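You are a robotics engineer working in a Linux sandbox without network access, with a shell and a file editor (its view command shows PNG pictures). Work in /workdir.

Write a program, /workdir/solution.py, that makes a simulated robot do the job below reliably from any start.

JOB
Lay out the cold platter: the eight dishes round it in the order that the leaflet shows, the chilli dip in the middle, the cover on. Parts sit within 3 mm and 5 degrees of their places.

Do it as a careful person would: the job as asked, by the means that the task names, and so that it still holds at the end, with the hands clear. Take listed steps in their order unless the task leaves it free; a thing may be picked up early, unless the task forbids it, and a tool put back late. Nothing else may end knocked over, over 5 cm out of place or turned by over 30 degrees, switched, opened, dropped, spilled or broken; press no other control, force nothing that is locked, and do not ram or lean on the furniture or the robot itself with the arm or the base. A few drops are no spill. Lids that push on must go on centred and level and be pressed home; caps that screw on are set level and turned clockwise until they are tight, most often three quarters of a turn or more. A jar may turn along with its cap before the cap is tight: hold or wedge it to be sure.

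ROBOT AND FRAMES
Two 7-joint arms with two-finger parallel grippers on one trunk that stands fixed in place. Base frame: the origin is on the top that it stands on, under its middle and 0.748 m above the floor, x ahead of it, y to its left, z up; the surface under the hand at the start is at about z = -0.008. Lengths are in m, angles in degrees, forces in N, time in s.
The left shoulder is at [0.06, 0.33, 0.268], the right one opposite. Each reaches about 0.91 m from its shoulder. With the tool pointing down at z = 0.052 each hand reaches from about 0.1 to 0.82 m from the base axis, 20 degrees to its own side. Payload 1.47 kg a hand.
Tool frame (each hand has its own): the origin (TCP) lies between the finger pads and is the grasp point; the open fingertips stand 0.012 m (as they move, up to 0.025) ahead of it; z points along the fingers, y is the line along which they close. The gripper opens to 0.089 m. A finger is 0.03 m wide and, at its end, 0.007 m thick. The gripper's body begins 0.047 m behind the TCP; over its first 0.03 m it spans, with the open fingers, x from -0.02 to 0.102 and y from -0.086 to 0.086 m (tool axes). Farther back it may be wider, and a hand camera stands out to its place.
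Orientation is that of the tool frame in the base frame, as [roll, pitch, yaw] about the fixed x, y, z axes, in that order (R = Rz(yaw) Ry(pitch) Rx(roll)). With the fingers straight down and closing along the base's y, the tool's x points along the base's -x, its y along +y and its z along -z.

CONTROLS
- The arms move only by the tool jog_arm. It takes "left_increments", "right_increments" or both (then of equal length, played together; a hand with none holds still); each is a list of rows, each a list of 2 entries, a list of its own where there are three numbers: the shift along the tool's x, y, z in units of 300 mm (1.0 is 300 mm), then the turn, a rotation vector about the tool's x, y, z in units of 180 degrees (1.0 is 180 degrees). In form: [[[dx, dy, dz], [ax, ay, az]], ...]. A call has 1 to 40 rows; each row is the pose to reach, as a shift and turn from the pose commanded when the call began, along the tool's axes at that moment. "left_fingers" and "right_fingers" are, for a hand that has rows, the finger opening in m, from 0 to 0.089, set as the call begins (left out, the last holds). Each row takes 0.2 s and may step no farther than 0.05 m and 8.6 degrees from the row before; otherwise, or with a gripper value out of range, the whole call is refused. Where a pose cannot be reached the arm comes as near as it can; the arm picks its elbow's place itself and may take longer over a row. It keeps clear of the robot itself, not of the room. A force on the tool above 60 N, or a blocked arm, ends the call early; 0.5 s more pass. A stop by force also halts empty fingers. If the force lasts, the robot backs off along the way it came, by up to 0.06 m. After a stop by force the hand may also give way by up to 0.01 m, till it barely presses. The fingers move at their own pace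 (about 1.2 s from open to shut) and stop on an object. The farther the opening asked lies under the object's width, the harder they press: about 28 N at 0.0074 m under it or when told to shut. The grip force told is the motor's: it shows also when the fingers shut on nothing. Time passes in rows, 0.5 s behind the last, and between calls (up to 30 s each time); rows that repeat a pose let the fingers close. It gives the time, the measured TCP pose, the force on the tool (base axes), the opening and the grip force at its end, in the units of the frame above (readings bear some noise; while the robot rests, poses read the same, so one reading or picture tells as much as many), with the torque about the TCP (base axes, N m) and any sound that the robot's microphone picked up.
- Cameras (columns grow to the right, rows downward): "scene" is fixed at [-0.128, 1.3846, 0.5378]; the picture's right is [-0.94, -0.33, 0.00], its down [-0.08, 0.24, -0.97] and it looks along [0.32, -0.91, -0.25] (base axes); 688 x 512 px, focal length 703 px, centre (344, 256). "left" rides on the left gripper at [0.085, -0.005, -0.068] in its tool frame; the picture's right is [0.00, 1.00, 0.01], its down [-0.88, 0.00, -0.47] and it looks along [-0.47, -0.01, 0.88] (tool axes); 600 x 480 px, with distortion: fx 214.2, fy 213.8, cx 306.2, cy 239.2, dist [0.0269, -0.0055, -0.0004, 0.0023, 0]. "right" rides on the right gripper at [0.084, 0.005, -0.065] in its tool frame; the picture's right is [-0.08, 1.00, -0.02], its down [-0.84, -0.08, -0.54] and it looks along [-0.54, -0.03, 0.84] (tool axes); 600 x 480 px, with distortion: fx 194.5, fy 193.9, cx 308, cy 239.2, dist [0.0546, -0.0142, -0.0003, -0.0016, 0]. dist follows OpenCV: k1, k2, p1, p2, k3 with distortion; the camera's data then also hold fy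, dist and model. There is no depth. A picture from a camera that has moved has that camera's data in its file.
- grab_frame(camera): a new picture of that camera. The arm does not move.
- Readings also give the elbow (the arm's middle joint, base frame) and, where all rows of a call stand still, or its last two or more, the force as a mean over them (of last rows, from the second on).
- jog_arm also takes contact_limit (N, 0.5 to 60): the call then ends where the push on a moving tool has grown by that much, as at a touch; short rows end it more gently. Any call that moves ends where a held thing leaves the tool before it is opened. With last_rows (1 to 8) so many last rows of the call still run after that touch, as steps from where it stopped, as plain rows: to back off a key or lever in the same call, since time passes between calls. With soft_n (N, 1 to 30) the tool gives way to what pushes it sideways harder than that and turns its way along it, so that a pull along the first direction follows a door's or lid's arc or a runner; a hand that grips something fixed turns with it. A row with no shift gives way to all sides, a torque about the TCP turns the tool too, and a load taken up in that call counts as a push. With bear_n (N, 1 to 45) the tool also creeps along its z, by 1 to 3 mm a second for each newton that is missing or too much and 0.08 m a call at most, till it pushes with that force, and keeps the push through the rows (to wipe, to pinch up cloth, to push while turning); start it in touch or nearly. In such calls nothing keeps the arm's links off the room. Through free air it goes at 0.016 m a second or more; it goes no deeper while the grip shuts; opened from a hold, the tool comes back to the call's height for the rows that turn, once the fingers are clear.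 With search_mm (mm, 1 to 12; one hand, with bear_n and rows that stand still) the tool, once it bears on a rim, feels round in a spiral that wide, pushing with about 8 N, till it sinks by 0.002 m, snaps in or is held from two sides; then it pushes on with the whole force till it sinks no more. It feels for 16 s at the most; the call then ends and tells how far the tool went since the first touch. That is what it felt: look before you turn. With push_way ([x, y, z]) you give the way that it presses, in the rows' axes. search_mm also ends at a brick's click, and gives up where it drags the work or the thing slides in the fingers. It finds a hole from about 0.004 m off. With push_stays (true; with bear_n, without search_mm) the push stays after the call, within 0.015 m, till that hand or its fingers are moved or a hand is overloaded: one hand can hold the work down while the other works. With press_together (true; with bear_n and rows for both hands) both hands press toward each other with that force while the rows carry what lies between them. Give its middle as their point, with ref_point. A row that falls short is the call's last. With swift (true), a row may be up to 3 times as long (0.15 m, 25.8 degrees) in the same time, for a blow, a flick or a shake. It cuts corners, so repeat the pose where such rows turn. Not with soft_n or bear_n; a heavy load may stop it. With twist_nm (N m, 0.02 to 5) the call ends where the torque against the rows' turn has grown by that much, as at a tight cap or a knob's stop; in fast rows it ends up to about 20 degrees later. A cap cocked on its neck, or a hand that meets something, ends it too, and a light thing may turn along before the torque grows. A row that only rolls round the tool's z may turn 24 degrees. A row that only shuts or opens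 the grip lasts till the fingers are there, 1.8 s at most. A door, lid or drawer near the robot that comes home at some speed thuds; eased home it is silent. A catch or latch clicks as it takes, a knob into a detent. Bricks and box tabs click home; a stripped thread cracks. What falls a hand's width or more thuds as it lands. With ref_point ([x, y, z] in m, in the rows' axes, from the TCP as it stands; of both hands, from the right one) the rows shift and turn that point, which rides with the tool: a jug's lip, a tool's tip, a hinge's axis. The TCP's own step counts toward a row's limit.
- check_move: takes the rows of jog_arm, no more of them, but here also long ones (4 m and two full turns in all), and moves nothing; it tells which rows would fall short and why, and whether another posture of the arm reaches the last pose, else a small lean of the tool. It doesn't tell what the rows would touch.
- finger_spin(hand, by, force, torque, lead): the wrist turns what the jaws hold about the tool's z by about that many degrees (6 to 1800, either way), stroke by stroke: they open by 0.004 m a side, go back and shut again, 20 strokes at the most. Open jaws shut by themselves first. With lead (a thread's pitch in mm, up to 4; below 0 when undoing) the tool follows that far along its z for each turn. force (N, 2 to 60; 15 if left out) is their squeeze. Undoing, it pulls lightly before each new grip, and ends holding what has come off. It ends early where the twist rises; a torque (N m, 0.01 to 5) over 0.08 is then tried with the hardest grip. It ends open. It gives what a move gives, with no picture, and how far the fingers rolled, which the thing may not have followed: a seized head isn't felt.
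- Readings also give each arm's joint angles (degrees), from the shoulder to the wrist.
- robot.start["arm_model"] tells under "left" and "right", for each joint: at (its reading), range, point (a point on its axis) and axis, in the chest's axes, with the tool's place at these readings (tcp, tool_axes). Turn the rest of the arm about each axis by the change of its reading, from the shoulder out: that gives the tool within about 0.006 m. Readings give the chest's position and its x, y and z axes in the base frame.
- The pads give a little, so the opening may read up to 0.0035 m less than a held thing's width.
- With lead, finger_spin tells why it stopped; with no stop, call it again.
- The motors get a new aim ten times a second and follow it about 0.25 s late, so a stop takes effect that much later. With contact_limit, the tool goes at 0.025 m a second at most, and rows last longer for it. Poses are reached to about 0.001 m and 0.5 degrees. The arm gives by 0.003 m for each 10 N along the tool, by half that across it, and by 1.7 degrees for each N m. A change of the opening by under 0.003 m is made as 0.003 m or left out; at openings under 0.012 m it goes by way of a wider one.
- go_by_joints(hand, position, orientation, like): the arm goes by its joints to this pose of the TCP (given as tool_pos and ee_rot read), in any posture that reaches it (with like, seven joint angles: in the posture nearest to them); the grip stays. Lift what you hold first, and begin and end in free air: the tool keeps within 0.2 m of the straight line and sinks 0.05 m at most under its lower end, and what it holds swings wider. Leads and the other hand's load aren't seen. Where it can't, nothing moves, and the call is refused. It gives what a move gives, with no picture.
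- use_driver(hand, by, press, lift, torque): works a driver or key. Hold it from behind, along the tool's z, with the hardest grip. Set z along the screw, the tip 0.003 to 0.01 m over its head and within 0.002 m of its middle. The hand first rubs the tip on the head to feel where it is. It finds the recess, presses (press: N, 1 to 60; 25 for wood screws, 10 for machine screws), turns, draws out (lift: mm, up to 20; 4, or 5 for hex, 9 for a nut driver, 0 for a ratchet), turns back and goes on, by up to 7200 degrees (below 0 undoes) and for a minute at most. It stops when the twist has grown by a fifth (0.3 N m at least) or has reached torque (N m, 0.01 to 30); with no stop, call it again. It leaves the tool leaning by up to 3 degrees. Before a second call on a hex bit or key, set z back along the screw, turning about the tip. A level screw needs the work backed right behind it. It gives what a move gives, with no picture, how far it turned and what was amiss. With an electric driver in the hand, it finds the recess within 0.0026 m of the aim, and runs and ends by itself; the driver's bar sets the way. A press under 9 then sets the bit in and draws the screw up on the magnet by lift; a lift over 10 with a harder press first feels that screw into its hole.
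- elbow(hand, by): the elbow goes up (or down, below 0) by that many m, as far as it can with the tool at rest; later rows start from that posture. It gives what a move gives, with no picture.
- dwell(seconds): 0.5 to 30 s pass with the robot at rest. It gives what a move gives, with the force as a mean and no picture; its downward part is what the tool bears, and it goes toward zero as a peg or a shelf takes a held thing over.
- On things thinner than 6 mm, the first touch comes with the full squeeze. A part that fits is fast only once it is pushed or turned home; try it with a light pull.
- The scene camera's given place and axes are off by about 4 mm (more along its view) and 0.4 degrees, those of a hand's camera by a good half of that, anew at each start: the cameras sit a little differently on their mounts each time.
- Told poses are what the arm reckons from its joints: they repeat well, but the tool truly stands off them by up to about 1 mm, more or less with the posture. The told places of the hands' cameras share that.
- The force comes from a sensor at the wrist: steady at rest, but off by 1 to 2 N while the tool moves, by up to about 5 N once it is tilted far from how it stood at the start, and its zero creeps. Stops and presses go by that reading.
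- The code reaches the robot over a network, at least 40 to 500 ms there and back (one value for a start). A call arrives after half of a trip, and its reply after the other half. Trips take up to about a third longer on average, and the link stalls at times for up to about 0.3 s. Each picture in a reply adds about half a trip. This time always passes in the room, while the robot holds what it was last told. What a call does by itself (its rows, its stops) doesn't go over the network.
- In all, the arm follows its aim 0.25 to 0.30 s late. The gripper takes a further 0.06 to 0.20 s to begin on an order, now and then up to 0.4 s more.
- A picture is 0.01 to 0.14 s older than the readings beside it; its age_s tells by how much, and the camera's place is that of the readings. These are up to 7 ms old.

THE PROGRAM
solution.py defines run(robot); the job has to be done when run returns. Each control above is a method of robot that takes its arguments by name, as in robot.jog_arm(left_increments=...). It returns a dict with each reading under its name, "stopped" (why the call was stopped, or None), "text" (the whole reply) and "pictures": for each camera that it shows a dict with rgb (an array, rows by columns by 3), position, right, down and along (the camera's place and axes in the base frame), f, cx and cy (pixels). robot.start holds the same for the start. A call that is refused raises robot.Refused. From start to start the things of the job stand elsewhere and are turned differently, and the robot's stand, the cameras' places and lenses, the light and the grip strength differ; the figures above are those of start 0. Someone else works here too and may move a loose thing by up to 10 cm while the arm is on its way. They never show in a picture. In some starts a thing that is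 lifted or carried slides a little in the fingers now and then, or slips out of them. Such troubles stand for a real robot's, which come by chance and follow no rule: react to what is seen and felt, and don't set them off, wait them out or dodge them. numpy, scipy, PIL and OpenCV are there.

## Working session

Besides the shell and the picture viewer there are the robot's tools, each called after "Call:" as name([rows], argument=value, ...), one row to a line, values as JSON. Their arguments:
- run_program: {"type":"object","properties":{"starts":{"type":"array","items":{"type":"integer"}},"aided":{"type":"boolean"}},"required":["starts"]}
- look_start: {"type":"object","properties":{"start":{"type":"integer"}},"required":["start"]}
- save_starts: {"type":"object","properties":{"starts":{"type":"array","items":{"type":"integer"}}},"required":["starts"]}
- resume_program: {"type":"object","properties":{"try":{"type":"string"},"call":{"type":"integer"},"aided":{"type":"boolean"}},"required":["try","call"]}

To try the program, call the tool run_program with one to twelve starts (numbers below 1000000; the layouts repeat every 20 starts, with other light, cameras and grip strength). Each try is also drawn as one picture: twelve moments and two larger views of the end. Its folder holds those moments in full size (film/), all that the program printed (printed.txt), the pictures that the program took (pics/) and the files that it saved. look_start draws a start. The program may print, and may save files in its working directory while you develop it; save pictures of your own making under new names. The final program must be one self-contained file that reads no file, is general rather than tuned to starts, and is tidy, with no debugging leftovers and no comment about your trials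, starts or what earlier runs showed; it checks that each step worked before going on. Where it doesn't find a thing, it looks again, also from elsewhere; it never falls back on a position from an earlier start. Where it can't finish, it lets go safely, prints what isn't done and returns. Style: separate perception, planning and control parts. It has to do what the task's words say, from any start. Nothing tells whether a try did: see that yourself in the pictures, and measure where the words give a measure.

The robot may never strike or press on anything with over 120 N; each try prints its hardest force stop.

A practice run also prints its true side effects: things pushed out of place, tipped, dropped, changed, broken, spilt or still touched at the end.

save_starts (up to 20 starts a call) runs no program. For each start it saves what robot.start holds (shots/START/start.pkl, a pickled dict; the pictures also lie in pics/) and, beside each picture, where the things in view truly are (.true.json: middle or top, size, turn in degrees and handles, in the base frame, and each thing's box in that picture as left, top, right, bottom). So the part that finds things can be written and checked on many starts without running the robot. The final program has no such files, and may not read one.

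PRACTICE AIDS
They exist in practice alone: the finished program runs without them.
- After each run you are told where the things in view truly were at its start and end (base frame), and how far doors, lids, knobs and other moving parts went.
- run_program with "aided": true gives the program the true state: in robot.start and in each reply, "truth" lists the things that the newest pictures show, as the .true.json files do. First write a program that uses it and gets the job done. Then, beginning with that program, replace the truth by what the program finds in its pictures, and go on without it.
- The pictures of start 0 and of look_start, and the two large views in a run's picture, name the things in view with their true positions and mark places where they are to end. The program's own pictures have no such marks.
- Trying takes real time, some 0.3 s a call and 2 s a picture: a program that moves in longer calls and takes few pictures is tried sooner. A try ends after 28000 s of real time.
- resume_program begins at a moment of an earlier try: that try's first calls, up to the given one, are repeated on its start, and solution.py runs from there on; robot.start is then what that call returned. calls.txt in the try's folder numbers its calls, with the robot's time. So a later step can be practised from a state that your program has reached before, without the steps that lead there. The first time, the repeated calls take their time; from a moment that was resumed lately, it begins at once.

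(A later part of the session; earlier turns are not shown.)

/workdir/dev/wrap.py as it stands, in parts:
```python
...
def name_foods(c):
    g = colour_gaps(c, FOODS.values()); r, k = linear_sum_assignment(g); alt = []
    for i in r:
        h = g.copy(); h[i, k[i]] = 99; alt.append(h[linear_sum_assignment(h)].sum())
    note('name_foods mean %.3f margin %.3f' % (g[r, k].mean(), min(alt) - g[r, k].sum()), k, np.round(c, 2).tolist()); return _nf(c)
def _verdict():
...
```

View /tmp/m.png

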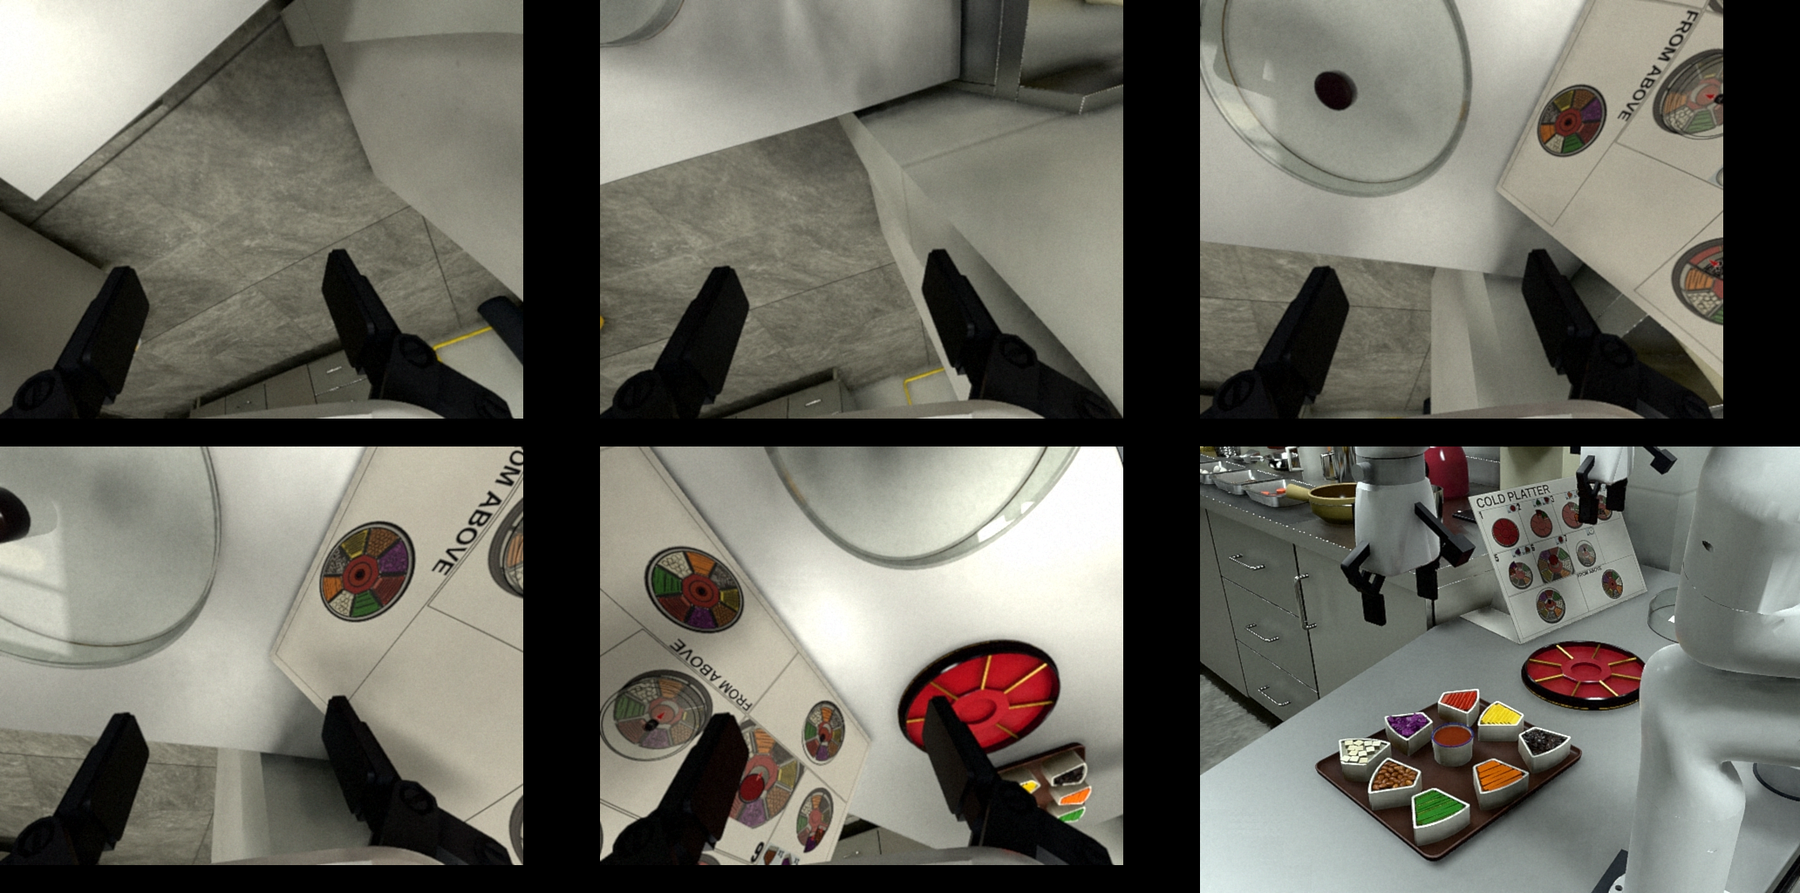

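```bash
cd /workdir && sed -i 's/np.round(c, 2).tolist())/np.round(np.array(c,float), 2).tolist())/' dev/wrap.py; grep -vE "find_leaflet|find_bare|name_foods|read_order" runs/009_start103/trace.txt | cut -c1-210 | sed -n 8,175p
```

```text
[  58.3 #31] swing right [ -30.  -35.   -2.  145.   -1.   70. -109.]
[  70.6 #37] find_standing [] -> [] 0.2s
[  70.6 #37] find_standing [] -> [] 0.2s
[  80.3 #39] find_standing [] -> [Fit(0.54,1.00,<[ 290.8 -340.    -8.2] y-0.0 t0.3>)] 0.2s
[  84.0 #40] swing right [-77. -22.  -2. 135.  -1.  67.   1.]
[  87.5 #41] swing left [  55.  -35.    0.  145.    0.   70. -110.]
[ 107.4 #53] calibrate [] -> [<[ 1.8 -2.   1.3] y0.4 t0.1>, <[270.9 -62.7  -6. ] y-1.3 t0.0>, 0.9949, 0.7794] 0.1s
[ 107.4 #53] find_standing [] -> [] 0.1s
[ 107.4 #53] find_standing [] -> [Fit(0.90,0.70,<[311.  139.   -1.4] y93.1 t0.3>), Fit(0.90,1.00,<[392.2 141.1  -0.9] y94.6 t0.3>)] 0.2s
[ 119.5 #59] find_standing [] -> [Fit(0.88,1.00,<[311.4 137.7  -2. ] y93.3 t0.2>), Fit(0.88,1.00,<[392.9 140.5  -1.9] y94.8 t0.9>), Fit(0.87,1.00,<[240.2 220.1  -1.8] y81.7 t0.4>), Fit(0.87,1.00,<[299.9 321.1  
[ 119.5 #59] find_standing [] -> [Fit(0.70,1.00,<[323.4 244.8  -0.8] y0.0 t0.3>)] 0.2s
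[ 119.5 #59] assign_pockets [] -> None 0.1s
[ 119.5 #59] SAY Clockwise on the leaflet: roast pork, cucumber, tofu, carrot, black fungus, pickled radish, peanut, red cabbage
[ 126.0 #61] swing left [ 46. -35.   3. 144.   2.  70.  72.]
[ 126.0 #62] choose_move [roast pork:<[224.4 139.5  -1.9] y-156.0 t0.1> true[0.224, 0.14, 0.013] -156.0 t0] -> Move(left,False,seats=True,cost=0.7,Grip(180,p0,[6.    5.664],0.6)) 0.0s
[ 132.8 #67] feel False [ 0.9 -0.4  0.8] [ 46. -17.   5. 173.   3.  24.  71.]
[ 134.3 #68] pick [roast pork:<[224.5 139.3  -2.5] y-156.2 t0.0> true[0.225, 0.139, 0.013] -156.0 t0] -> <[ 3.  -0.  36.7] y180.0 t180.0> 0.1s
[ 138.1 #71] fit_held [] -> Fit(0.76,1.00,<[ 218.5 -112.2   39.5] y134.1 t0.1>) 0.0s
[ 139.2 #72] line_up [roast pork:<[224.5 139.3  -2.5] y-156.2 t0.0> true[0.22, -0.112, 0.055] 134.0 t0] -> [<[ 2.1  0.7 37.5] y180.0 t179.8>, <[ 217.7 -110.8   40.7] y-46.3 t179.8>] 0.1s
[ 142.8 #73] feel True [0.  0.2 3.9] [ 60.  18.  10. 129.  -6.  34.  29.]
[ 142.8 #73] seat [roast pork:<[224.5 139.3  -2.5] y-156.2 t0.0> true[0.22, -0.111, 0.017] 134.0 t1] -> None 0.1s
[ 146.2 #76] in_seat roast pork True <[ 0.3 -0.8 -0.8] y-0.2 t0.5>
[ 146.2 #77] choose_move [cucumber:<[392.9 140.5  -1.9] y94.8 t0.9> true[0.393, 0.141, 0.013] 95.0 t0] -> Move(left,False,seats=True,cost=0.1,Grip(180,p0,[4.393 6.   ],0.0)) 0.0s
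[ 154.2 #82] feel False [-0.1 -0.1  0.4] [ 37.   6.  -7. 147.   1.  27. -57.]
[ 155.6 #83] pick [cucumber:<[392.8 140.2  -1.8] y94.6 t0.1> true[0.393, 0.141, 0.013] 95.0 t0] -> <[ 0.  -0.  36.7] y180.0 t180.0> 0.1s
[ 159.2 #86] fit_held [] -> Fit(0.75,1.00,<[198.5 -60.9  43.2] y89.1 t0.0>) 0.0s
[ 160.3 #87] line_up [cucumber:<[392.8 140.2  -1.8] y94.6 t0.1> true[0.2, -0.061, 0.058] 89.0 t0] -> [<[-0.3  0.6 37.8] y179.9 t179.9>, <[199.2 -61.2  40.7] y-91.5 t179.9>] 0.1s
[ 164.1 #88] feel True [-0.   0.3  3.9] [ 59.  10.  11. 140.  -4.  30. -18.]
[ 164.1 #88] seat [cucumber:<[392.8 140.2  -1.8] y94.6 t0.1> true[0.2, -0.06, 0.017] 89.0 t0] -> None 0.1s
[ 167.1 #91] in_seat cucumber True <[ 0.3 -0.5 -0.5] y-0.1 t0.4>
[ 167.1 #92] choose_move [tofu:<[395.1 320.7  -2. ] y172.0 t0.2> true[0.395, 0.321, 0.013] 172.0 t0] -> Move(left,False,seats=True,cost=0.1,Grip(180,p0,[6. 6.],0.0)) 0.0s
[ 175.7 #97] feel False [ 0.5 -0.8  0.5] [ 20.  -1. -18. 156.  -2.  25.  -5.]
[ 177.1 #98] pick [tofu:<[395.7 320.5  -1.5] y172.0 t0.4> true[0.395, 0.32, 0.013] 172.0 t0] -> <[ 0.  -0.  36.7] y180.0 t180.0> 0.1s
[ 182.6 #101] fit_held [] -> Fit(0.66,1.00,<[220.3  -9.4  43.9] y43.1 t0.4>) 0.0s
[ 183.8 #102] line_up [tofu:<[395.7 320.5  -1.5] y172.0 t0.4> true[0.221, -0.01, 0.06] 44.0 t0] -> [<[-0.9  0.6 38.4] y-179.7 t179.7>, <[220.8 -11.1  41.5] y-136.3 t179.7>] 0.1s
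[ 187.8 #103] feel True [0.7 0.5 3.6] [ 60.   4.   4. 148.  -2.  27. -70.]
[ 187.8 #103] seat [tofu:<[395.7 320.5  -1.5] y172.0 t0.4> true[0.222, -0.009, 0.017] 43.0 t0] -> None 0.1s
[ 190.9 #106] in_seat tofu True <[-0.5 -0.   0.4] y0.0 t0.8>
[ 196.9 #108] swing left [-77. -22.  -2. 135.  -1.  67.   1.]
[ 200.4 #109] swing right [ 53. -35.   2. 144.   1.  71.  43.]
[ 200.4 #110] check_move right hand would fall short: row 9, 10, 11, 12, 13, 14, 15 (row 9: the arm would meet the other arm; short by 0.006 m and 0.0 degrees; another posture of the arm reaches the last pose)
[ 200.4 #111] check_move right hand would fall short: row 23, 24, 25, 26, 27, 28, 29, 30, 34 (row 23: the arm would meet the other arm; short by 0.014 m and 7.0 degrees; another posture of the arm reaches the l
[ 204.2 #112] swing right [-78. -22.  -2. 135.  -1.  67.   0.]
[ 207.2 #113] swing left [   6.  -35.   -1.  144.   -0.   70. -110.]
[ 211.6 #114] swing left [  52.   -6.  -43.  118.  175.  -66. -104.]
[ 211.6 #115] check_move left hand would fall short: row 16, 17 (row 16: joint 1 at its end (1 is at the shoulder); short by 0.023 m and 3.0 degrees; another posture of the arm reaches the last pose)
[ 211.6 #116] check_move left hand would fall short: row 30, 31 (row 30: joint 1 at its end (1 is at the shoulder); short by 0.023 m and 3.0 degrees; another posture of the arm reaches the last pose)
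[ 216.5 #117] swing left [  44.  -35.   -0.  145.   -0.   70. -110.]
[ 229.3 #124] swing left [-77. -22.  -2. 135.  -1.  67.   0.]
[ 232.7 #125] swing right [ 53. -35.   2. 144.   1.  71.  43.]
[ 232.7 #126] check_move right hand would fall short: row 9, 10, 11, 12, 13, 14, 15, 16, 17, 18, 19, 20, 21, 22, 23 (row 9: the arm would meet the other arm; short by 0.011 m and 1.0 degrees; another posture of
[ 232.7 #127] check_move right hand would fall short: row 12, 13, 14, 15, 16, 17, 18, 19, 20 (row 12: the arm would meet the other arm; short by 0.034 m and 343.0 degrees; another posture of the arm reaches the
[ 236.4 #128] swing right [-78. -22.  -2. 135.  -1.  67.   1.]
[ 239.4 #129] swing left [   6.  -35.   -1.  144.   -0.   70. -110.]
[ 244.2 #130] swing left [  56.   -6.  -46.  118.  175.  -67. -104.]
[ 244.2 #131] check_move left hand would fall short: row 17 (row 17: joint 1 at its end (1 is at the shoulder); short by 0.047 m and 1.0 degrees; another posture of the arm reaches the last pose)
[ 249.2 #132] swing left [-77. -22.  -2. 135.  -1.  67.   1.]
[ 252.7 #133] swing right [ 56. -35.  -0. 144.  -0.  71. -45.]
[ 252.7 #134] check_move right hand would fall short: row 7, 8, 9, 10, 11, 12, 13, 14, 15, 16, 17, 18, 19, 20 (row 7: the arm would meet the other arm; short by 0.011 m and 1.0 degrees; another posture of the a
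[ 252.7 #135] check_move right hand would fall short: row 17, 18, 19, 20, 21, 22, 23, 24, 25, 26, 27, 28, 29, 30, 31, 32, 33, 34, 35, 36, 37, 38, 39 (row 17: the arm would meet the other arm; short by 0.023 m a
[ 256.6 #136] swing right [-78. -22.  -2. 135.  -1.  67.   1.]
[ 259.0 #137] swing left [  0. -35.  -0. 145.  -0.  70. -58.]
[ 263.5 #138] swing left [ 46.  -6. -43. 118. 175. -66. -53.]
[ 263.5 #139] check_move left hand would fall short: row 10, 11, 12, 13, 14, 15, 16 (row 10: the arm would meet the robot's body; short by 0.016 m and 1.0 degrees; another posture of the arm reaches the last po
[ 263.5 #140] check_move left hand would fall short: row 22 (row 22: joint 1 at its end (1 is at the shoulder); short by 0.032 m and 5.0 degrees; another posture of the arm reaches the last pose)
[ 263.5 #141] check_move left hand would fall short: row 31, 32 (row 31: joint 1 at its end (1 is at the shoulder); short by 0.005 m and 2.0 degrees; another posture of the arm reaches the last pose)
[ 263.5 #141] SAY The carrot: no hand can get at it; looking again.
[ 268.2 #142] swing left [   0.  -35.   -2.  144.   -1.   71. -109.]
[ 277.9 #148] find_standing [] -> [Fit(0.86,1.00,<[300.3 320.9  -2.2] y117.4 t0.5>), Fit(0.85,1.00,<[393.5 224.5  -2.2] y-46.9 t0.7>), Fit(0.84,1.00,<[311.5 137.2  -3.6] y93.2 t0.2>), Fit(0.84,1.00,<[240.6 221.
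[ 277.9 #148] find_standing [] -> [Fit(0.66,1.00,<[324.3 245.6  -1.3] y0.0 t0.7>)] 0.5s
[ 277.9 #148] find_again [carrot:<[224.  315.2  -2.1] y31.7 t0.2> true[0.223, 0.315, 0.013] 32.0 t0] -> True 1.8s
[ 283.8 #150] swing left [-77. -22.  -3. 135.  -1.  67.   1.]
[ 287.3 #151] swing right [ 53. -35.   2. 144.   1.  70.  43.]
[ 287.3 #152] check_move right hand would fall short: row 9, 10, 11, 12, 13, 14, 15 (row 9: the arm would meet the other arm; short by 0.011 m and 1.0 degrees; another posture of the arm reaches the last pose)
[ 287.3 #153] check_move right hand would fall short: row 23, 24, 25, 26, 27, 28, 29, 30, 34 (row 23: the arm would meet the other arm; short by 0.017 m and 8.0 degrees; another posture of the arm reaches the l
[ 291.0 #154] swing right [-78. -22.  -2. 135.  -1.  67.   1.]
[ 294.0 #155] swing left [   6.  -35.   -1.  145.   -1.   70. -109.]
[ 298.4 #156] swing left [  52.   -6.  -43.  118.  175.  -66. -104.]
[ 298.4 #157] check_move left hand would fall short: row 16, 17 (row 16: joint 1 at its end (1 is at the shoulder); short by 0.023 m and 3.0 degrees; another posture of the arm reaches the last pose)
[ 298.4 #158] check_move left hand would fall short: row 30, 31 (row 30: joint 1 at its end (1 is at the shoulder); short by 0.023 m and 3.0 degrees; another posture of the arm reaches the last pose)
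[ 303.0 #159] swing left [  43.  -35.    0.  145.    0.   70. -110.]
[ 315.2 #166] swing left [  4. -35.   0. 144.   0.  70.  26.]
[ 315.2 #167] choose_move [carrot:<[224.  315.2  -2.1] y31.7 t0.2> true[0.223, 0.315, 0.013] 32.0 t0] -> Move(left,False,seats=False,cost=2.6,Grip(0,p-15,[6. 6.],0.6)) 0.4s
[ 322.9 #171] feel False [ 0.5 -0.2 -0.3] [  2. -26.  -6. 178.   7.  41.  23.]
[ 324.4 #172] pick [carrot:<[224.  315.2  -2.1] y31.7 t0.2> true[0.223, 0.315, 0.013] 32.0 t0] -> <[ 4.  -0.  33.6] y-0.0 t165.0> 0.0s
[ 333.9 #175] feel True [1.  0.  7.7] [ 52.  -3.  25. 158.  -3.  40. -11.]
[ 342.7 #180] swing left [-77. -22.  -2. 135.  -1.  67.   1.]
[ 346.1 #181] swing right [ 52. -35.   2. 144.   2.  70. 109.]
[ 356.4 #187] find_standing [] -> [Fit(0.87,1.00,<[239.  220.2  -1.6] y81.5 t0.9>), Fit(0.86,1.00,<[199.6 -58.5   1.6] y89.0 t0.8>), Fit(0.81,1.00,<[222.1  -8.1   1.8] y43.6 t0.7>), Fit(0.80,1.00,<[310.2 138.3 
[ 356.4 #187] find_standing [] -> [] 0.4s
[ 356.4 #187] in_seat roast pork False <[32.4 -4.5 21.7] y-1.5 t2.9>
[ 356.4 #187] find_again [carrot:<[131.7  84.8  -6.1] y-90.0 t0.8> true[0.131, 0.084, 0.009] -90.0 t0] -> True 2.0s
[ 356.4 #188] choose_move [roast pork:<[200.2 -83.3  23.5] y131.9 t2.9> true[0.22, -0.111, 0.017] 134.0 t0] -> Move(right,False,seats=True,cost=0.3,Grip(0,p0,[6. 6.],0.1)) 0.0s
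[ 366.3 #193] feel False [-0.3  0.   0.2] [ 58. -15.  -2. 165.   5.  32. -81.]
[ 370.5 #196] SAY The roast pork: the fingers didn't close on it properly; looking again.
[ 381.0 #202] find_standing [] -> [Fit(0.87,1.00,<[ 219.2 -111.     1.8] y133.6 t0.1>), Fit(0.85,1.00,<[199.8 -59.5   2. ] y88.6 t0.2>), Fit(0.80,1.00,<[131.5  83.7  -5.2] y-89.8 t0.1>), Fit(0.70,1.00,<[222.1  
[ 381.0 #202] find_standing [] -> [] 0.6s
[ 381.0 #202] in_seat roast pork True <[-0.1  0.2 -0.5] y0.1 t0.1>
[ 381.0 #202] find_again [roast pork:<[ 219.2 -111.     1.8] y133.6 t0.1> true[0.219, -0.112, 0.017] 134.0 t0] -> True 1.9s
[ 387.3 #204] swing right [ 54. -35.   1. 144.   1.  71. -11.]
[ 387.3 #205] choose_move [carrot:<[131.5  83.7  -5.2] y-89.8 t0.1> true[0.131, 0.084, 0.009] -90.0 t0] -> Move(right,False,seats=True,cost=0.4,Grip(180,p0,[6. 6.],0.0)) 0.0s
[ 394.6 #210] feel False [0.1 0.  0.2] [ 65.  13.  15. 139.  -7.  28.  -5.]
[ 396.0 #211] pick [carrot:<[131.4  83.9  -7.2] y-89.9 t0.2> true[0.131, 0.084, 0.009] -90.0 t0] -> <[ 0.  -0.  36.7] y180.0 t180.0> 0.1s
[ 400.8 #214] fit_held [] -> Fit(0.73,1.00,<[272.3  11.4  57.5] y-1.6 t4.0>) 0.0s
[ 401.9 #215] line_up [carrot:<[131.4  83.9  -7.2] y-89.9 t0.2> true[0.271, 0.011, 0.073] -1.0 t0] -> [<[ 1.7  0.4 39.8] y-179.9 t175.9>, <[272.4  10.5  41.5] y178.5 t175.9>] 0.1s
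[ 406.8 #216] feel True [0.5 0.  4.4] [  50.    7.    8.  145.  -11.   26. -110.]
[ 406.8 #216] seat [carrot:<[131.4  83.9  -7.2] y-89.9 t0.2> true[0.273, 0.01, 0.017] -2.0 t1] -> None 0.1s
[ 409.6 #219] in_seat carrot True <[-0.7 -0.   0.4] y-0.4 t0.3>
[ 409.6 #220] check_move right hand would fall short: row 29, 30, 31, 32, 33, 34, 35 (row 29: joint 7 at its end (1 is at the shoulder); short by 0.003 m and 67.0 degrees; another posture of the arm reaches the
[ 415.6 #222] swing right [-77. -22.  -2. 135.  -1.  67.   0.]
[ 418.6 #223] swing left [ 30. -35.   1. 145.   1.  70. 110.]
[ 418.6 #224] choose_move [black fungus:<[239.  220.2  -1.6] y81.5 t0.9> true[0.24, 0.221, 0.013] 82.0 t0] -> Move(left,False,seats=True,cost=1.3,Grip(0,p0,[6. 6.],0.0)) 0.0s
[ 425.4 #229] feel False [1.4 0.5 0.4] [ 29. -27.   3. 180.   3.  27. 111.]
[ 426.9 #230] pick [black fungus:<[240.3 220.2  -2.7] y81.7 t0.3> true[0.241, 0.221, 0.013] 82.0 t0] -> <[ 0.  -0.  36.7] y0.0 t180.0> 0.1s
[ 432.7 #233] fit_held [] -> Fit(0.71,1.00,<[323.2 -12.2  61. ] y-46.5 t0.7>) 0.0s
[ 433.9 #234] line_up [black fungus:<[240.3 220.2  -2.7] y81.7 t0.3> true[0.324, -0.011, 0.077] -47.0 t0] -> [<[-0.9  0.6 37.1] y0.0 t179.1>, <[324.1 -13.1  39.6] y-46.5 t179.1>] 0.1s
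[ 439.1 #235] feel True [ 0.2 -0.3  4.1] [ 57.  13.  -4. 137.   1.  30.   6.]
[ 439.1 #235] seat [black fungus:<[240.3 220.2  -2.7] y81.7 t0.3> true[0.325, -0.012, 0.017] -47.0 t0] -> None 0.1s
[ 442.1 #238] in_seat black fungus True <[ 0.1  0.3 -0.9] y-0.2 t0.0>
[ 442.1 #239] choose_move [pickled radish:<[393.5 224.5  -2.2] y-46.9 t0.7> true[0.393, 0.224, 0.013] -47.0 t0] -> Move(left,False,seats=True,cost=0.1,Grip(0,p0,[6. 6.],0.0)) 0.0s
[ 450.0 #244] feel False [-0.1 -0.3  0.4] [ 39.   1. -21. 154.   1.  25. -30.]
[ 451.5 #245] pick [pickled radish:<[393.5 223.3  -1.6] y-47.1 t0.2> true[0.393, 0.224, 0.013] -47.0 t0] -> <[ 0.  -0.  36.7] y0.0 t180.0> 0.1s
[ 455.5 #248] fit_held [] -> Fit(0.72,1.00,<[344.1 -63.8  58.8] y-90.7 t0.6>) 0.0s
[ 456.7 #249] line_up [pickled radish:<[393.5 223.3  -1.6] y-47.1 t0.2> true[0.343, -0.064, 0.074] -92.0 t0] -> [<[-1.1  0.5 38.3] y-0.5 t179.2>, <[343.3 -65.4  41.1] y-92.1 t179.2>] 0.1s
[ 461.8 #250] feel True [-0.   0.2  4. ] [ 60.  20.  -5. 126.   4.  33. -40.]
[ 461.8 #250] seat [pickled radish:<[393.5 223.3  -1.6] y-47.1 t0.2> true[0.344, -0.064, 0.017] -92.0 t1] -> None 0.1s
[ 464.6 #253] in_seat pickled radish True <[-0.1 -0.2 -0.6] y-0.2 t0.2>
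[ 464.6 #254] choose_move [peanut:<[308.  107.9  16.3] y91.4 t4.6> true[0.311, 0.138, 0.013] 93.0 t0] -> Move(left,False,seats=True,cost=0.3,Grip(180,p0,[6. 6.],0.2)) 0.0s
[ 467.1 #256] SAY The peanut: it isn't where it was; looking again.
[ 478.4 #262] find_standing [] -> [Fit(0.87,1.00,<[311.7 137.7  -2.2] y93.2 t0.3>), Fit(0.87,1.00,<[344.2 -64.5   1.7] y-91.7 t0.3>), Fit(0.86,1.00,<[300.2 320.5  -2.1] y117.5 t0.1>), Fit(0.86,1.00,<[324.7 -12.
[ 478.4 #262] find_standing [] -> [Fit(0.69,0.88,<[323.5 245.3  -1.6] y0.0 t0.2>)] 0.6s
[ 478.4 #262] in_seat roast pork False <[ 18.9 -37.5  22.5] y1.1 t4.7>
[ 478.4 #262] find_again [peanut:<[311.7 137.7  -2.2] y93.2 t0.3> true[0.311, 0.138, 0.013] 93.0 t0] -> True 1.9s
[ 478.4 #263] choose_move [roast pork:<[234.1 -71.7  24.8] y134.5 t4.7> true[0.219, -0.112, 0.017] 134.0 t0] -> Move(left,False,seats=True,cost=0.2,Grip(180,p0,[6. 6.],0.2)) 0.0s
[ 484.7 #265] SAY The roast pork: it isn't where it was; looking again.
[ 496.9 #271] find_standing [] -> [Fit(0.85,1.00,<[ 218.6 -111.9    1.9] y133.6 t0.3>), Fit(0.82,1.00,<[199.1 -60.5   1.9] y88.6 t0.4>), Fit(0.80,1.00,<[324.3 -13.1   2.1] y-46.6 t0.5>), Fit(0.78,1.00,<[273.   
[ 496.9 #271] find_standing [] -> [] 0.5s
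[ 496.9 #271] in_seat roast pork True <[ 0.   0.3 -0.5] y0.2 t0.3>
[ 496.9 #271] find_again [roast pork:<[ 218.6 -111.9    1.9] y133.6 t0.3> true[0.219, -0.112, 0.017] 134.0 t0] -> True 1.9s
[ 496.9 #272] check_move left hand would fall short: row 27, 28, 29, 30, 31, 32, 33 (row 27: joint 7 at its end (1 is at the shoulder); short by 0.003 m and 74.0 degrees; another posture of the arm reaches the 
[ 496.9 #273] check_move left hand would fall short: row 13, 14, 15, 16, 17, 20, 21, 22, 23, 24, 25, 26 (row 13: joint 2, 7 at its end (1 is at the shoulder); short by 0.003 m and 62.0 degrees; another posture 
[ 504.4 #275] swing left [-77. -22.  -2. 135.  -1.  67.   1.]
[ 507.8 #276] swing right [ 52. -35.   3. 145.   2.  70. 109.]
[ 507.8 #277] choose_move [peanut:<[311.7 137.7  -2.2] y93.2 t0.3> true[0.311, 0.138, 0.013] 93.0 t0] -> Move(right,False,seats=True,cost=1.3,Grip(180,p0,[6. 6.],0.0)) 0.0s
[ 515.1 #282] feel False [-0.   0.3 -0.1] [ 55.  28.   8. 114.  -6.  38. 153.]
[ 516.8 #283] pick [peanut:<[311.6 138.9  -2.3] y93.2 t0.2> true[0.311, 0.138, 0.013] 93.0 t0] -> <[ 0.  -0.  36.7] y180.0 t180.0> 0.1s
[ 522.5 #286] fit_held [] -> Fit(0.80,1.00,<[ 321.3 -113.9   42.1] y-136.6 t0.2>) 0.0s
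[ 523.7 #287] line_up [peanut:<[311.6 138.9  -2.3] y93.2 t0.2> true[0.322, -0.113, 0.058] -136.0 t0] -> [<[ 0.6  0.4 37.4] y-179.9 t179.8>, <[ 320.7 -114.5   39.6] y43.3 t179.8>] 0.1s
[ 527.5 #288] feel True [ 0.1 -0.2  3.7] [ 31.  -1.   8. 156.   2.  25.  -5.]
[ 527.5 #288] seat [peanut:<[311.6 138.9  -2.3] y93.2 t0.2> true[0.321, -0.114, 0.017] -136.0 t0] -> None 0.1s
[ 530.6 #291] in_seat peanut True <[-0.2 -1.  -1. ] y-0.1 t0.7>
[ 536.0 #293] swing right [-78. -22.  -2. 135.  -1.  67.   1.]
[ 538.5 #294] swing left [  3. -35.  -0. 144.  -0.  71. -60.]
[ 538.5 #295] choose_move [red cabbage:<[300.2 320.5  -2.1] y117.5 t0.1> true[0.3, 0.321, 0.013] 117.0 t0] -> Move(left,False,seats=True,cost=0.1,Grip(180,p0,[6. 6.],0.0)) 0.0s
[ 545.3 #300] feel False [ 0.1 -0.3  0.2] [  3. -19.  -1. 175.  -2.  24. -59.]
[ 546.9 #301] pick [red cabbage:<[300.4 320.9  -2.2] y117.4 t0.2> true[0.3, 0.321, 0.013] 117.0 t0] -> <[ 0.  -0.  36.7] y180.0 t180.0> 0.1s
[ 551.9 #304] fit_held [] -> Fit(0.62,1.00,<[ 270.5 -134.    48.4] y178.4 t0.4>) 0.0s
[ 553.0 #305] line_up [red cabbage:<[300.4 320.9  -2.2] y117.4 t0.2> true[0.27, -0.133, 0.064] 178.0 t0] -> [<[-0.5  0.8 37.5] y179.9 t179.4>, <[ 269.5 -134.2   39.9] y-1.9 t179.4>] 0.1s
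[ 557.5 #306] feel True [-0.7 -1.   4.5] [ 33.  29.  34. 118. -25.  41.  81.]
[ 557.5 #306] seat [red cabbage:<[300.4 320.9  -2.2] y117.4 t0.2> true[0.269, -0.134, 0.017] 178.0 t0] -> None 0.1s
[ 560.4 #309] in_seat red cabbage True <[ 0.6 -0.4 -0.7] y-0.2 t0.1>
[ 565.0 #311] swing left [ 53. -35.   2. 144.   1.  70.  93.]
[ 573.0 #316] choose_move [chilli dip:<[323.4 244.9  -0.6] y0.0 t1.3> true[0.323, 0.246, 0.016] -118.0 t0] -> Move(left,False,seats=True,cost=0.1,Grip(-15,p0,[6. 6.],0.1)) 0.1s
[ 583.3 #321] feel False [ 0.1 -0.1  0.4] [ 15. -12.   3. 167.   0.  26.   3.]
[ 584.8 #322] pick [chilli dip:<[324.  245.4  -0.8] y-0.0 t0.5> true[0.323, 0.246, 0.016] -118.0 t0] -> <[-0.  -0.  41.3] y-15.0 t180.0> 0.1s
[ 588.5 #325] fit_held [] -> Fit(0.57,1.00,<[271.  -63.8  44.7] y-31.6 t2.7>) 0.0s
[ 589.7 #326] line_up [chilli dip:<[324.  245.4  -0.8] y-0.0 t0.5> true[0.272, -0.061, 0.062] -149.0 t0] -> [<[ 0.3  2.2 42.8] y-15.0 t177.2>, <[271.3 -62.4  45.2] y-46.7 t177.2>] 0.1s
[ 593.7 #327] feel True [ 0.6 -0.5  5.4] [ 39.  16.  23. 133. -15.  35.  27.]
```

```bash
cd /workdir && f() { grep -vE "find_leaflet|find_bare|name_foods|read_order|swing|line_up|\] seat " runs/009_start$1/trace.txt | cut -c1-170; }; f 103 | awk -F'#' '{split($2,a,"]"); if (a[1]>=327) print}'; echo ======; f 100 | grep -A40 "choose_move \[chilli"
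```

```text
[ 593.7 #327] feel True [ 0.6 -0.5  5.4] [ 39.  16.  23. 133. -15.  35.  27.]
[ 596.7 #330] in_seat chilli dip True <[ 1.2 -0.7  1.7] y-30.0 t0.6>
[ 614.2 #338] choose_move [cover:<[ 290.8 -340.    -8.2] y-0.0 t0.3> true[0.291, -0.34, 0.031] -95.0 t0] -> Move(right,False,seats=True,cost=0.0,Grip(0,p0,[6. 6.],0.0)) 0
[ 616.0 #340] SAY The cover: it isn't where it was; looking again.
[ 628.1 #346] find_standing [] -> [Fit(0.59,1.00,<[ 288.8 -161.1   23.7] y179.4 t5.8>)] 1.0s
[ 628.1 #346] find_standing [] -> [] 0.5s
[ 628.1 #346] find_standing [] -> [Fit(0.66,0.97,<[ 272.4 -404.5   -5.9] y-0.0 t0.1>)] 1.7s
[ 628.1 #346] in_seat red cabbage False <[-20.7  26.4  21.4] y1.1 t5.8>
[ 628.1 #346] find_again [cover:<[ 272.4 -404.5   -5.9] y-0.0 t0.1> true[0.272, -0.405, 0.031] -95.0 t0] -> True 3.2s
[ 628.1 #347] choose_move [red cabbage:<[ 288.8 -161.1   23.7] y179.4 t5.8> true[0.269, -0.134, 0.017] 178.0 t0] -> Move(right,False,seats=True,cost=0.3,Grip(180,p0,[6. 6
[ 635.4 #349] SAY The red cabbage: it isn't where it was; looking again.
[ 648.9 #357] find_standing [] -> [Fit(0.87,1.00,<[ 269.3 -133.2    1.6] y178.2 t0.5>), Fit(0.87,1.00,<[ 320.9 -113.3    1.6] y-136.4 t0.3>), Fit(0.86,1.00,<[ 218.9 -111.
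[ 648.9 #357] find_standing [] -> [Fit(0.64,1.00,<[272.  -61.5   2.7] y-0.0 t0.5>)] 0.8s
[ 648.9 #357] in_seat red cabbage True <[ 0.2 -0.4 -0.7] y-0.2 t0.5>
[ 648.9 #357] find_again [red cabbage:<[ 269.3 -133.2    1.6] y178.2 t0.5> true[0.269, -0.134, 0.017] 178.0 t0] -> True 2.3s
[ 658.7 #362] choose_move [cover:<[ 272.4 -404.5   -5.9] y-0.0 t0.1> true[0.272, -0.405, 0.031] -95.0 t0] -> Move(right,False,seats=True,cost=0.0,Grip(-15,p0,[6. 6.],0.0)
[ 667.4 #367] feel False [ 0.3  0.3 -0.1] [  8. -39. -37. 174. -33.  44.  18.]
[ 668.7 #368] pick [cover:<[ 273.  -404.9   -5.9] y0.0 t0.4> true[0.273, -0.404, 0.031] -95.0 t0] -> <[-0.  -0.  78.6] y-15.0 t180.0> 0.1s
[ 673.9 #371] fit_held [] -> Fit(0.49,1.00,<[271.  -61.6  50.9] y58.2 t0.4>) 0.1s
[ 679.5 #373] feel True [0.6 0.3 5.1] [ 60.  -9.  -9. 154.  -2.  35.  10.]
[ 683.7 #376] in_seat cover False <[ 0.4  0.8 -0.2] y60.0 t2.0>
[ 696.0 #382] find_standing [] -> [Fit(0.85,1.00,<[ 320.9 -113.     1.3] y-136.5 t0.5>), Fit(0.83,1.00,<[ 269.2 -133.     1.2] y178.4 t0.4>), Fit(0.79,1.00,<[343.1 -63.9 
[ 696.0 #382] find_standing [] -> [Fit(0.58,1.00,<[271.7 -60.8   2.3] y-0.4 t0.9>)] 0.7s
[ 696.0 #382] find_standing [] -> [Fit(0.33,0.98,<[270.2 -61.3   2.1] y-0.0 t0.2>)] 2.7s
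[ 696.0 #382] in_seat cover True <[-1.3  0.   0.3] y1.7 t0.2>
[ 696.0 #382] find_again [cover:<[270.2 -61.3   2.1] y-0.0 t0.2> true[0.271, -0.062, 0.039] -36.0 t0] -> True 4.7s
[ 718.1 #392] find_standing [] -> [Fit(0.83,1.00,<[ 269.  -132.8    1.4] y178.3 t0.5>), Fit(0.83,1.00,<[ 320.8 -112.8    1.5] y-136.5 t0.4>), Fit(0.80,1.00,<[ 218.9 -110.
[ 718.1 #392] find_standing [] -> [Fit(0.59,1.00,<[271.7 -61.3   2.4] y-0.6 t0.2>)] 0.8s
[ 718.1 #392] find_standing [] -> [Fit(0.33,0.99,<[270.2 -61.5   2.2] y-0.0 t0.2>)] 2.7s
[ 718.1 #392] find_again [cover:<[270.2 -61.5   2.2] y-0.0 t0.2> true[0.271, -0.062, 0.039] -36.0 t0] -> True 5.1s
[ 718.1 #392] SAY The platter is laid out and covered.
[ 728.5 #394] VERDICT OK [2.5 1.  0.4] clock 728 calls 394 cpu 50
======
[ 342.2 #195] choose_move [chilli dip:<[342.6  61.6  -5. ] y-0.0 t0.4> true[0.343, 0.062, 0.014] -61.0 t0] -> Move(right,False,seats=True,cost=0.0,Grip(60,p0,[6. 6.],0.0)
[ 348.8 #200] feel False [1.3 0.5 0.3] [ 54.  21.   1. 125.  -0.  34.  -6.]
[ 350.2 #201] pick [chilli dip:<[343.3  62.5  -4.6] y-0.0 t0.3> true[0.344, 0.062, 0.014] -61.0 t0] -> <[ 0.  -0.  41.5] y60.0 t180.0> 0.1s
[ 355.1 #204] fit_held [] -> Fit(0.68,1.00,<[ 315.3 -245.7   79.4] y-59.4 t0.1>) 0.0s
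[ 363.4 #206] feel True [0.5 0.1 5.1] [ 30. -15. -15. 169.  -8.  26.  23.]
[ 366.2 #209] in_seat chilli dip True <[0.1 0.2 0.4] y-59.9 t0.2>
[ 379.4 #216] choose_move [cover:<[ 314.5 -245.7   -5.8] y0.0 t1.4> true[0.243, -0.542, 0.029] -153.0 t0] -> Move(right,False,seats=True,cost=0.1,Grip(15,p0,[6. 6.],0.1))
[ 381.1 #218] SAY The cover: it isn't where it was; looking again.
[ 392.8 #224] find_standing [] -> [Fit(0.86,1.00,<[ 315.5 -320.1   -1. ] y-179.2 t0.7>), Fit(0.81,1.00,<[ 264.1 -298.8   -0.8] y135.3 t0.8>), Fit(0.79,1.00,<[ 368.4 -297.
[ 392.8 #224] find_standing [] -> [Fit(0.76,1.00,<[ 315.4 -246.    -0.1] y-0.0 t0.3>)] 0.7s
[ 392.8 #224] find_standing [] -> [] 2.4s
[ 392.8 #224] find_tipped [] -> Fit(0.20,0.92,<[ 286.3 -263.1   26. ] y0.2 t22.8>) 8.9s
[ 392.8 #224] find_again [cover:<[ 314.5 -245.7   -5.8] y0.0 t1.4> true[0.243, -0.542, 0.029] -153.0 t0] -> False 13.4s
[ 413.2 #230] find_standing [] -> [Fit(0.86,1.00,<[ 315.4 -320.6   -1.3] y-179.3 t0.0>), Fit(0.85,1.00,<[ 368.3 -194.1   -1.3] y-44.7 t0.1>), Fit(0.84,1.00,<[ 368.7 -298.
[ 413.2 #230] find_standing [] -> [Fit(0.74,1.00,<[ 315.3 -246.3   -0.8] y-0.0 t0.2>)] 0.6s
[ 413.2 #230] find_standing [] -> [] 2.7s
[ 413.2 #230] find_tipped [] -> Fit(0.21,0.84,<[ 293.8 -279.9   67.2] y5.0 t36.6>) 8.9s
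[ 413.2 #230] find_again [cover:<[ 314.5 -245.7   -5.8] y0.0 t1.4> true[0.243, -0.542, 0.029] -153.0 t0] -> False 13.9s
[ 434.6 #236] find_standing [] -> [Fit(0.85,1.00,<[ 241.  -246.8   -1.1] y90.8 t0.4>), Fit(0.83,1.00,<[ 314.4 -171.6   -1.1] y0.3 t0.4>), Fit(0.82,1.00,<[ 368.2 -193.5   
[ 434.6 #236] find_standing [] -> [Fit(0.68,0.77,<[ 314.8 -245.4   -0.7] y-0.0 t1.0>)] 0.6s
[ 434.6 #236] find_standing [] -> [] 1.9s
[ 434.6 #236] find_tipped [] -> Fit(0.25,0.80,<[ 306.4 -267.3   33.1] y2.1 t38.9>) 8.9s
[ 434.6 #236] in_seat pickled radish False <[ 2.6 -7.4  6.5] y4.3 t6.3>
[ 434.6 #236] find_again [cover:<[ 314.5 -245.7   -5.8] y0.0 t1.4> true[0.243, -0.542, 0.029] -153.0 t0] -> False 12.9s
[ 455.5 #242] find_standing [] -> [Fit(0.88,1.00,<[ 314.4 -172.6   -1.2] y0.1 t0.2>), Fit(0.87,1.00,<[ 315.4 -320.8   -1.3] y-179.4 t0.1>), Fit(0.86,1.00,<[ 368.1 -194.8 
[ 455.5 #242] find_standing [] -> [Fit(0.68,1.00,<[ 315.5 -246.8   -0.6] y0.0 t0.2>)] 0.6s
[ 455.5 #242] find_standing [] -> [] 2.0s
[ 455.5 #242] find_tipped [] -> Fit(0.24,0.94,<[ 378.3 -435.5   61.7] y-3.2 t47.0>) 8.7s
[ 455.5 #242] in_seat pickled radish True <[-0.3 -0.1 -0.1] y-0.2 t0.3>
[ 455.5 #242] in_seat peanut False <[-4.8 -0.5  2. ] y0.0 t4.7>
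[ 455.5 #242] find_again [cover:<[ 314.5 -245.7   -5.8] y0.0 t1.4> true[0.243, -0.542, 0.029] -153.0 t0] -> False 13.0s
[ 476.8 #248] find_standing [] -> [Fit(0.85,1.00,<[ 368.9 -194.1   -1. ] y-44.8 t0.4>), Fit(0.84,0.78,<[ 315.1 -172.    -0.9] y0.2 t0.9>), Fit(0.84,1.00,<[ 369.4 -298.2  
[ 476.8 #248] find_standing [] -> [Fit(0.65,1.00,<[ 315.9 -246.2   -0.3] y-0.0 t0.1>)] 0.7s
[ 476.8 #248] find_standing [] -> [] 2.2s
[ 476.8 #248] find_tipped [] -> Fit(0.21,0.86,<[ 330.6 -260.1   29.8] y-0.3 t22.8>) 8.7s
[ 476.8 #248] find_again [cover:<[ 314.5 -245.7   -5.8] y0.0 t1.4> true[0.243, -0.542, 0.029] -153.0 t0] -> False 13.2s
[ 500.2 #256] find_standing [] -> [Fit(0.87,1.00,<[ 314.1 -172.    -1.4] y0.4 t0.2>), Fit(0.85,1.00,<[ 315.3 -320.2   -1.3] y-179.3 t0.2>), Fit(0.84,1.00,<[ 263.5 -299.  
[ 500.2 #256] find_standing [] -> [Fit(0.70,1.00,<[ 315.3 -246.1   -0.7] y0.0 t0.0>)] 0.6s
[ 500.2 #256] find_standing [] -> [] 2.3s
[ 500.2 #256] find_tipped [] -> Fit(0.22,0.90,<[ 282.7 -258.4   26.4] y0.4 t22.8>) 8.8s
[ 500.2 #256] in_seat peanut True <[-0.1  0.5 -0.3] y0.2 t0.1>
```

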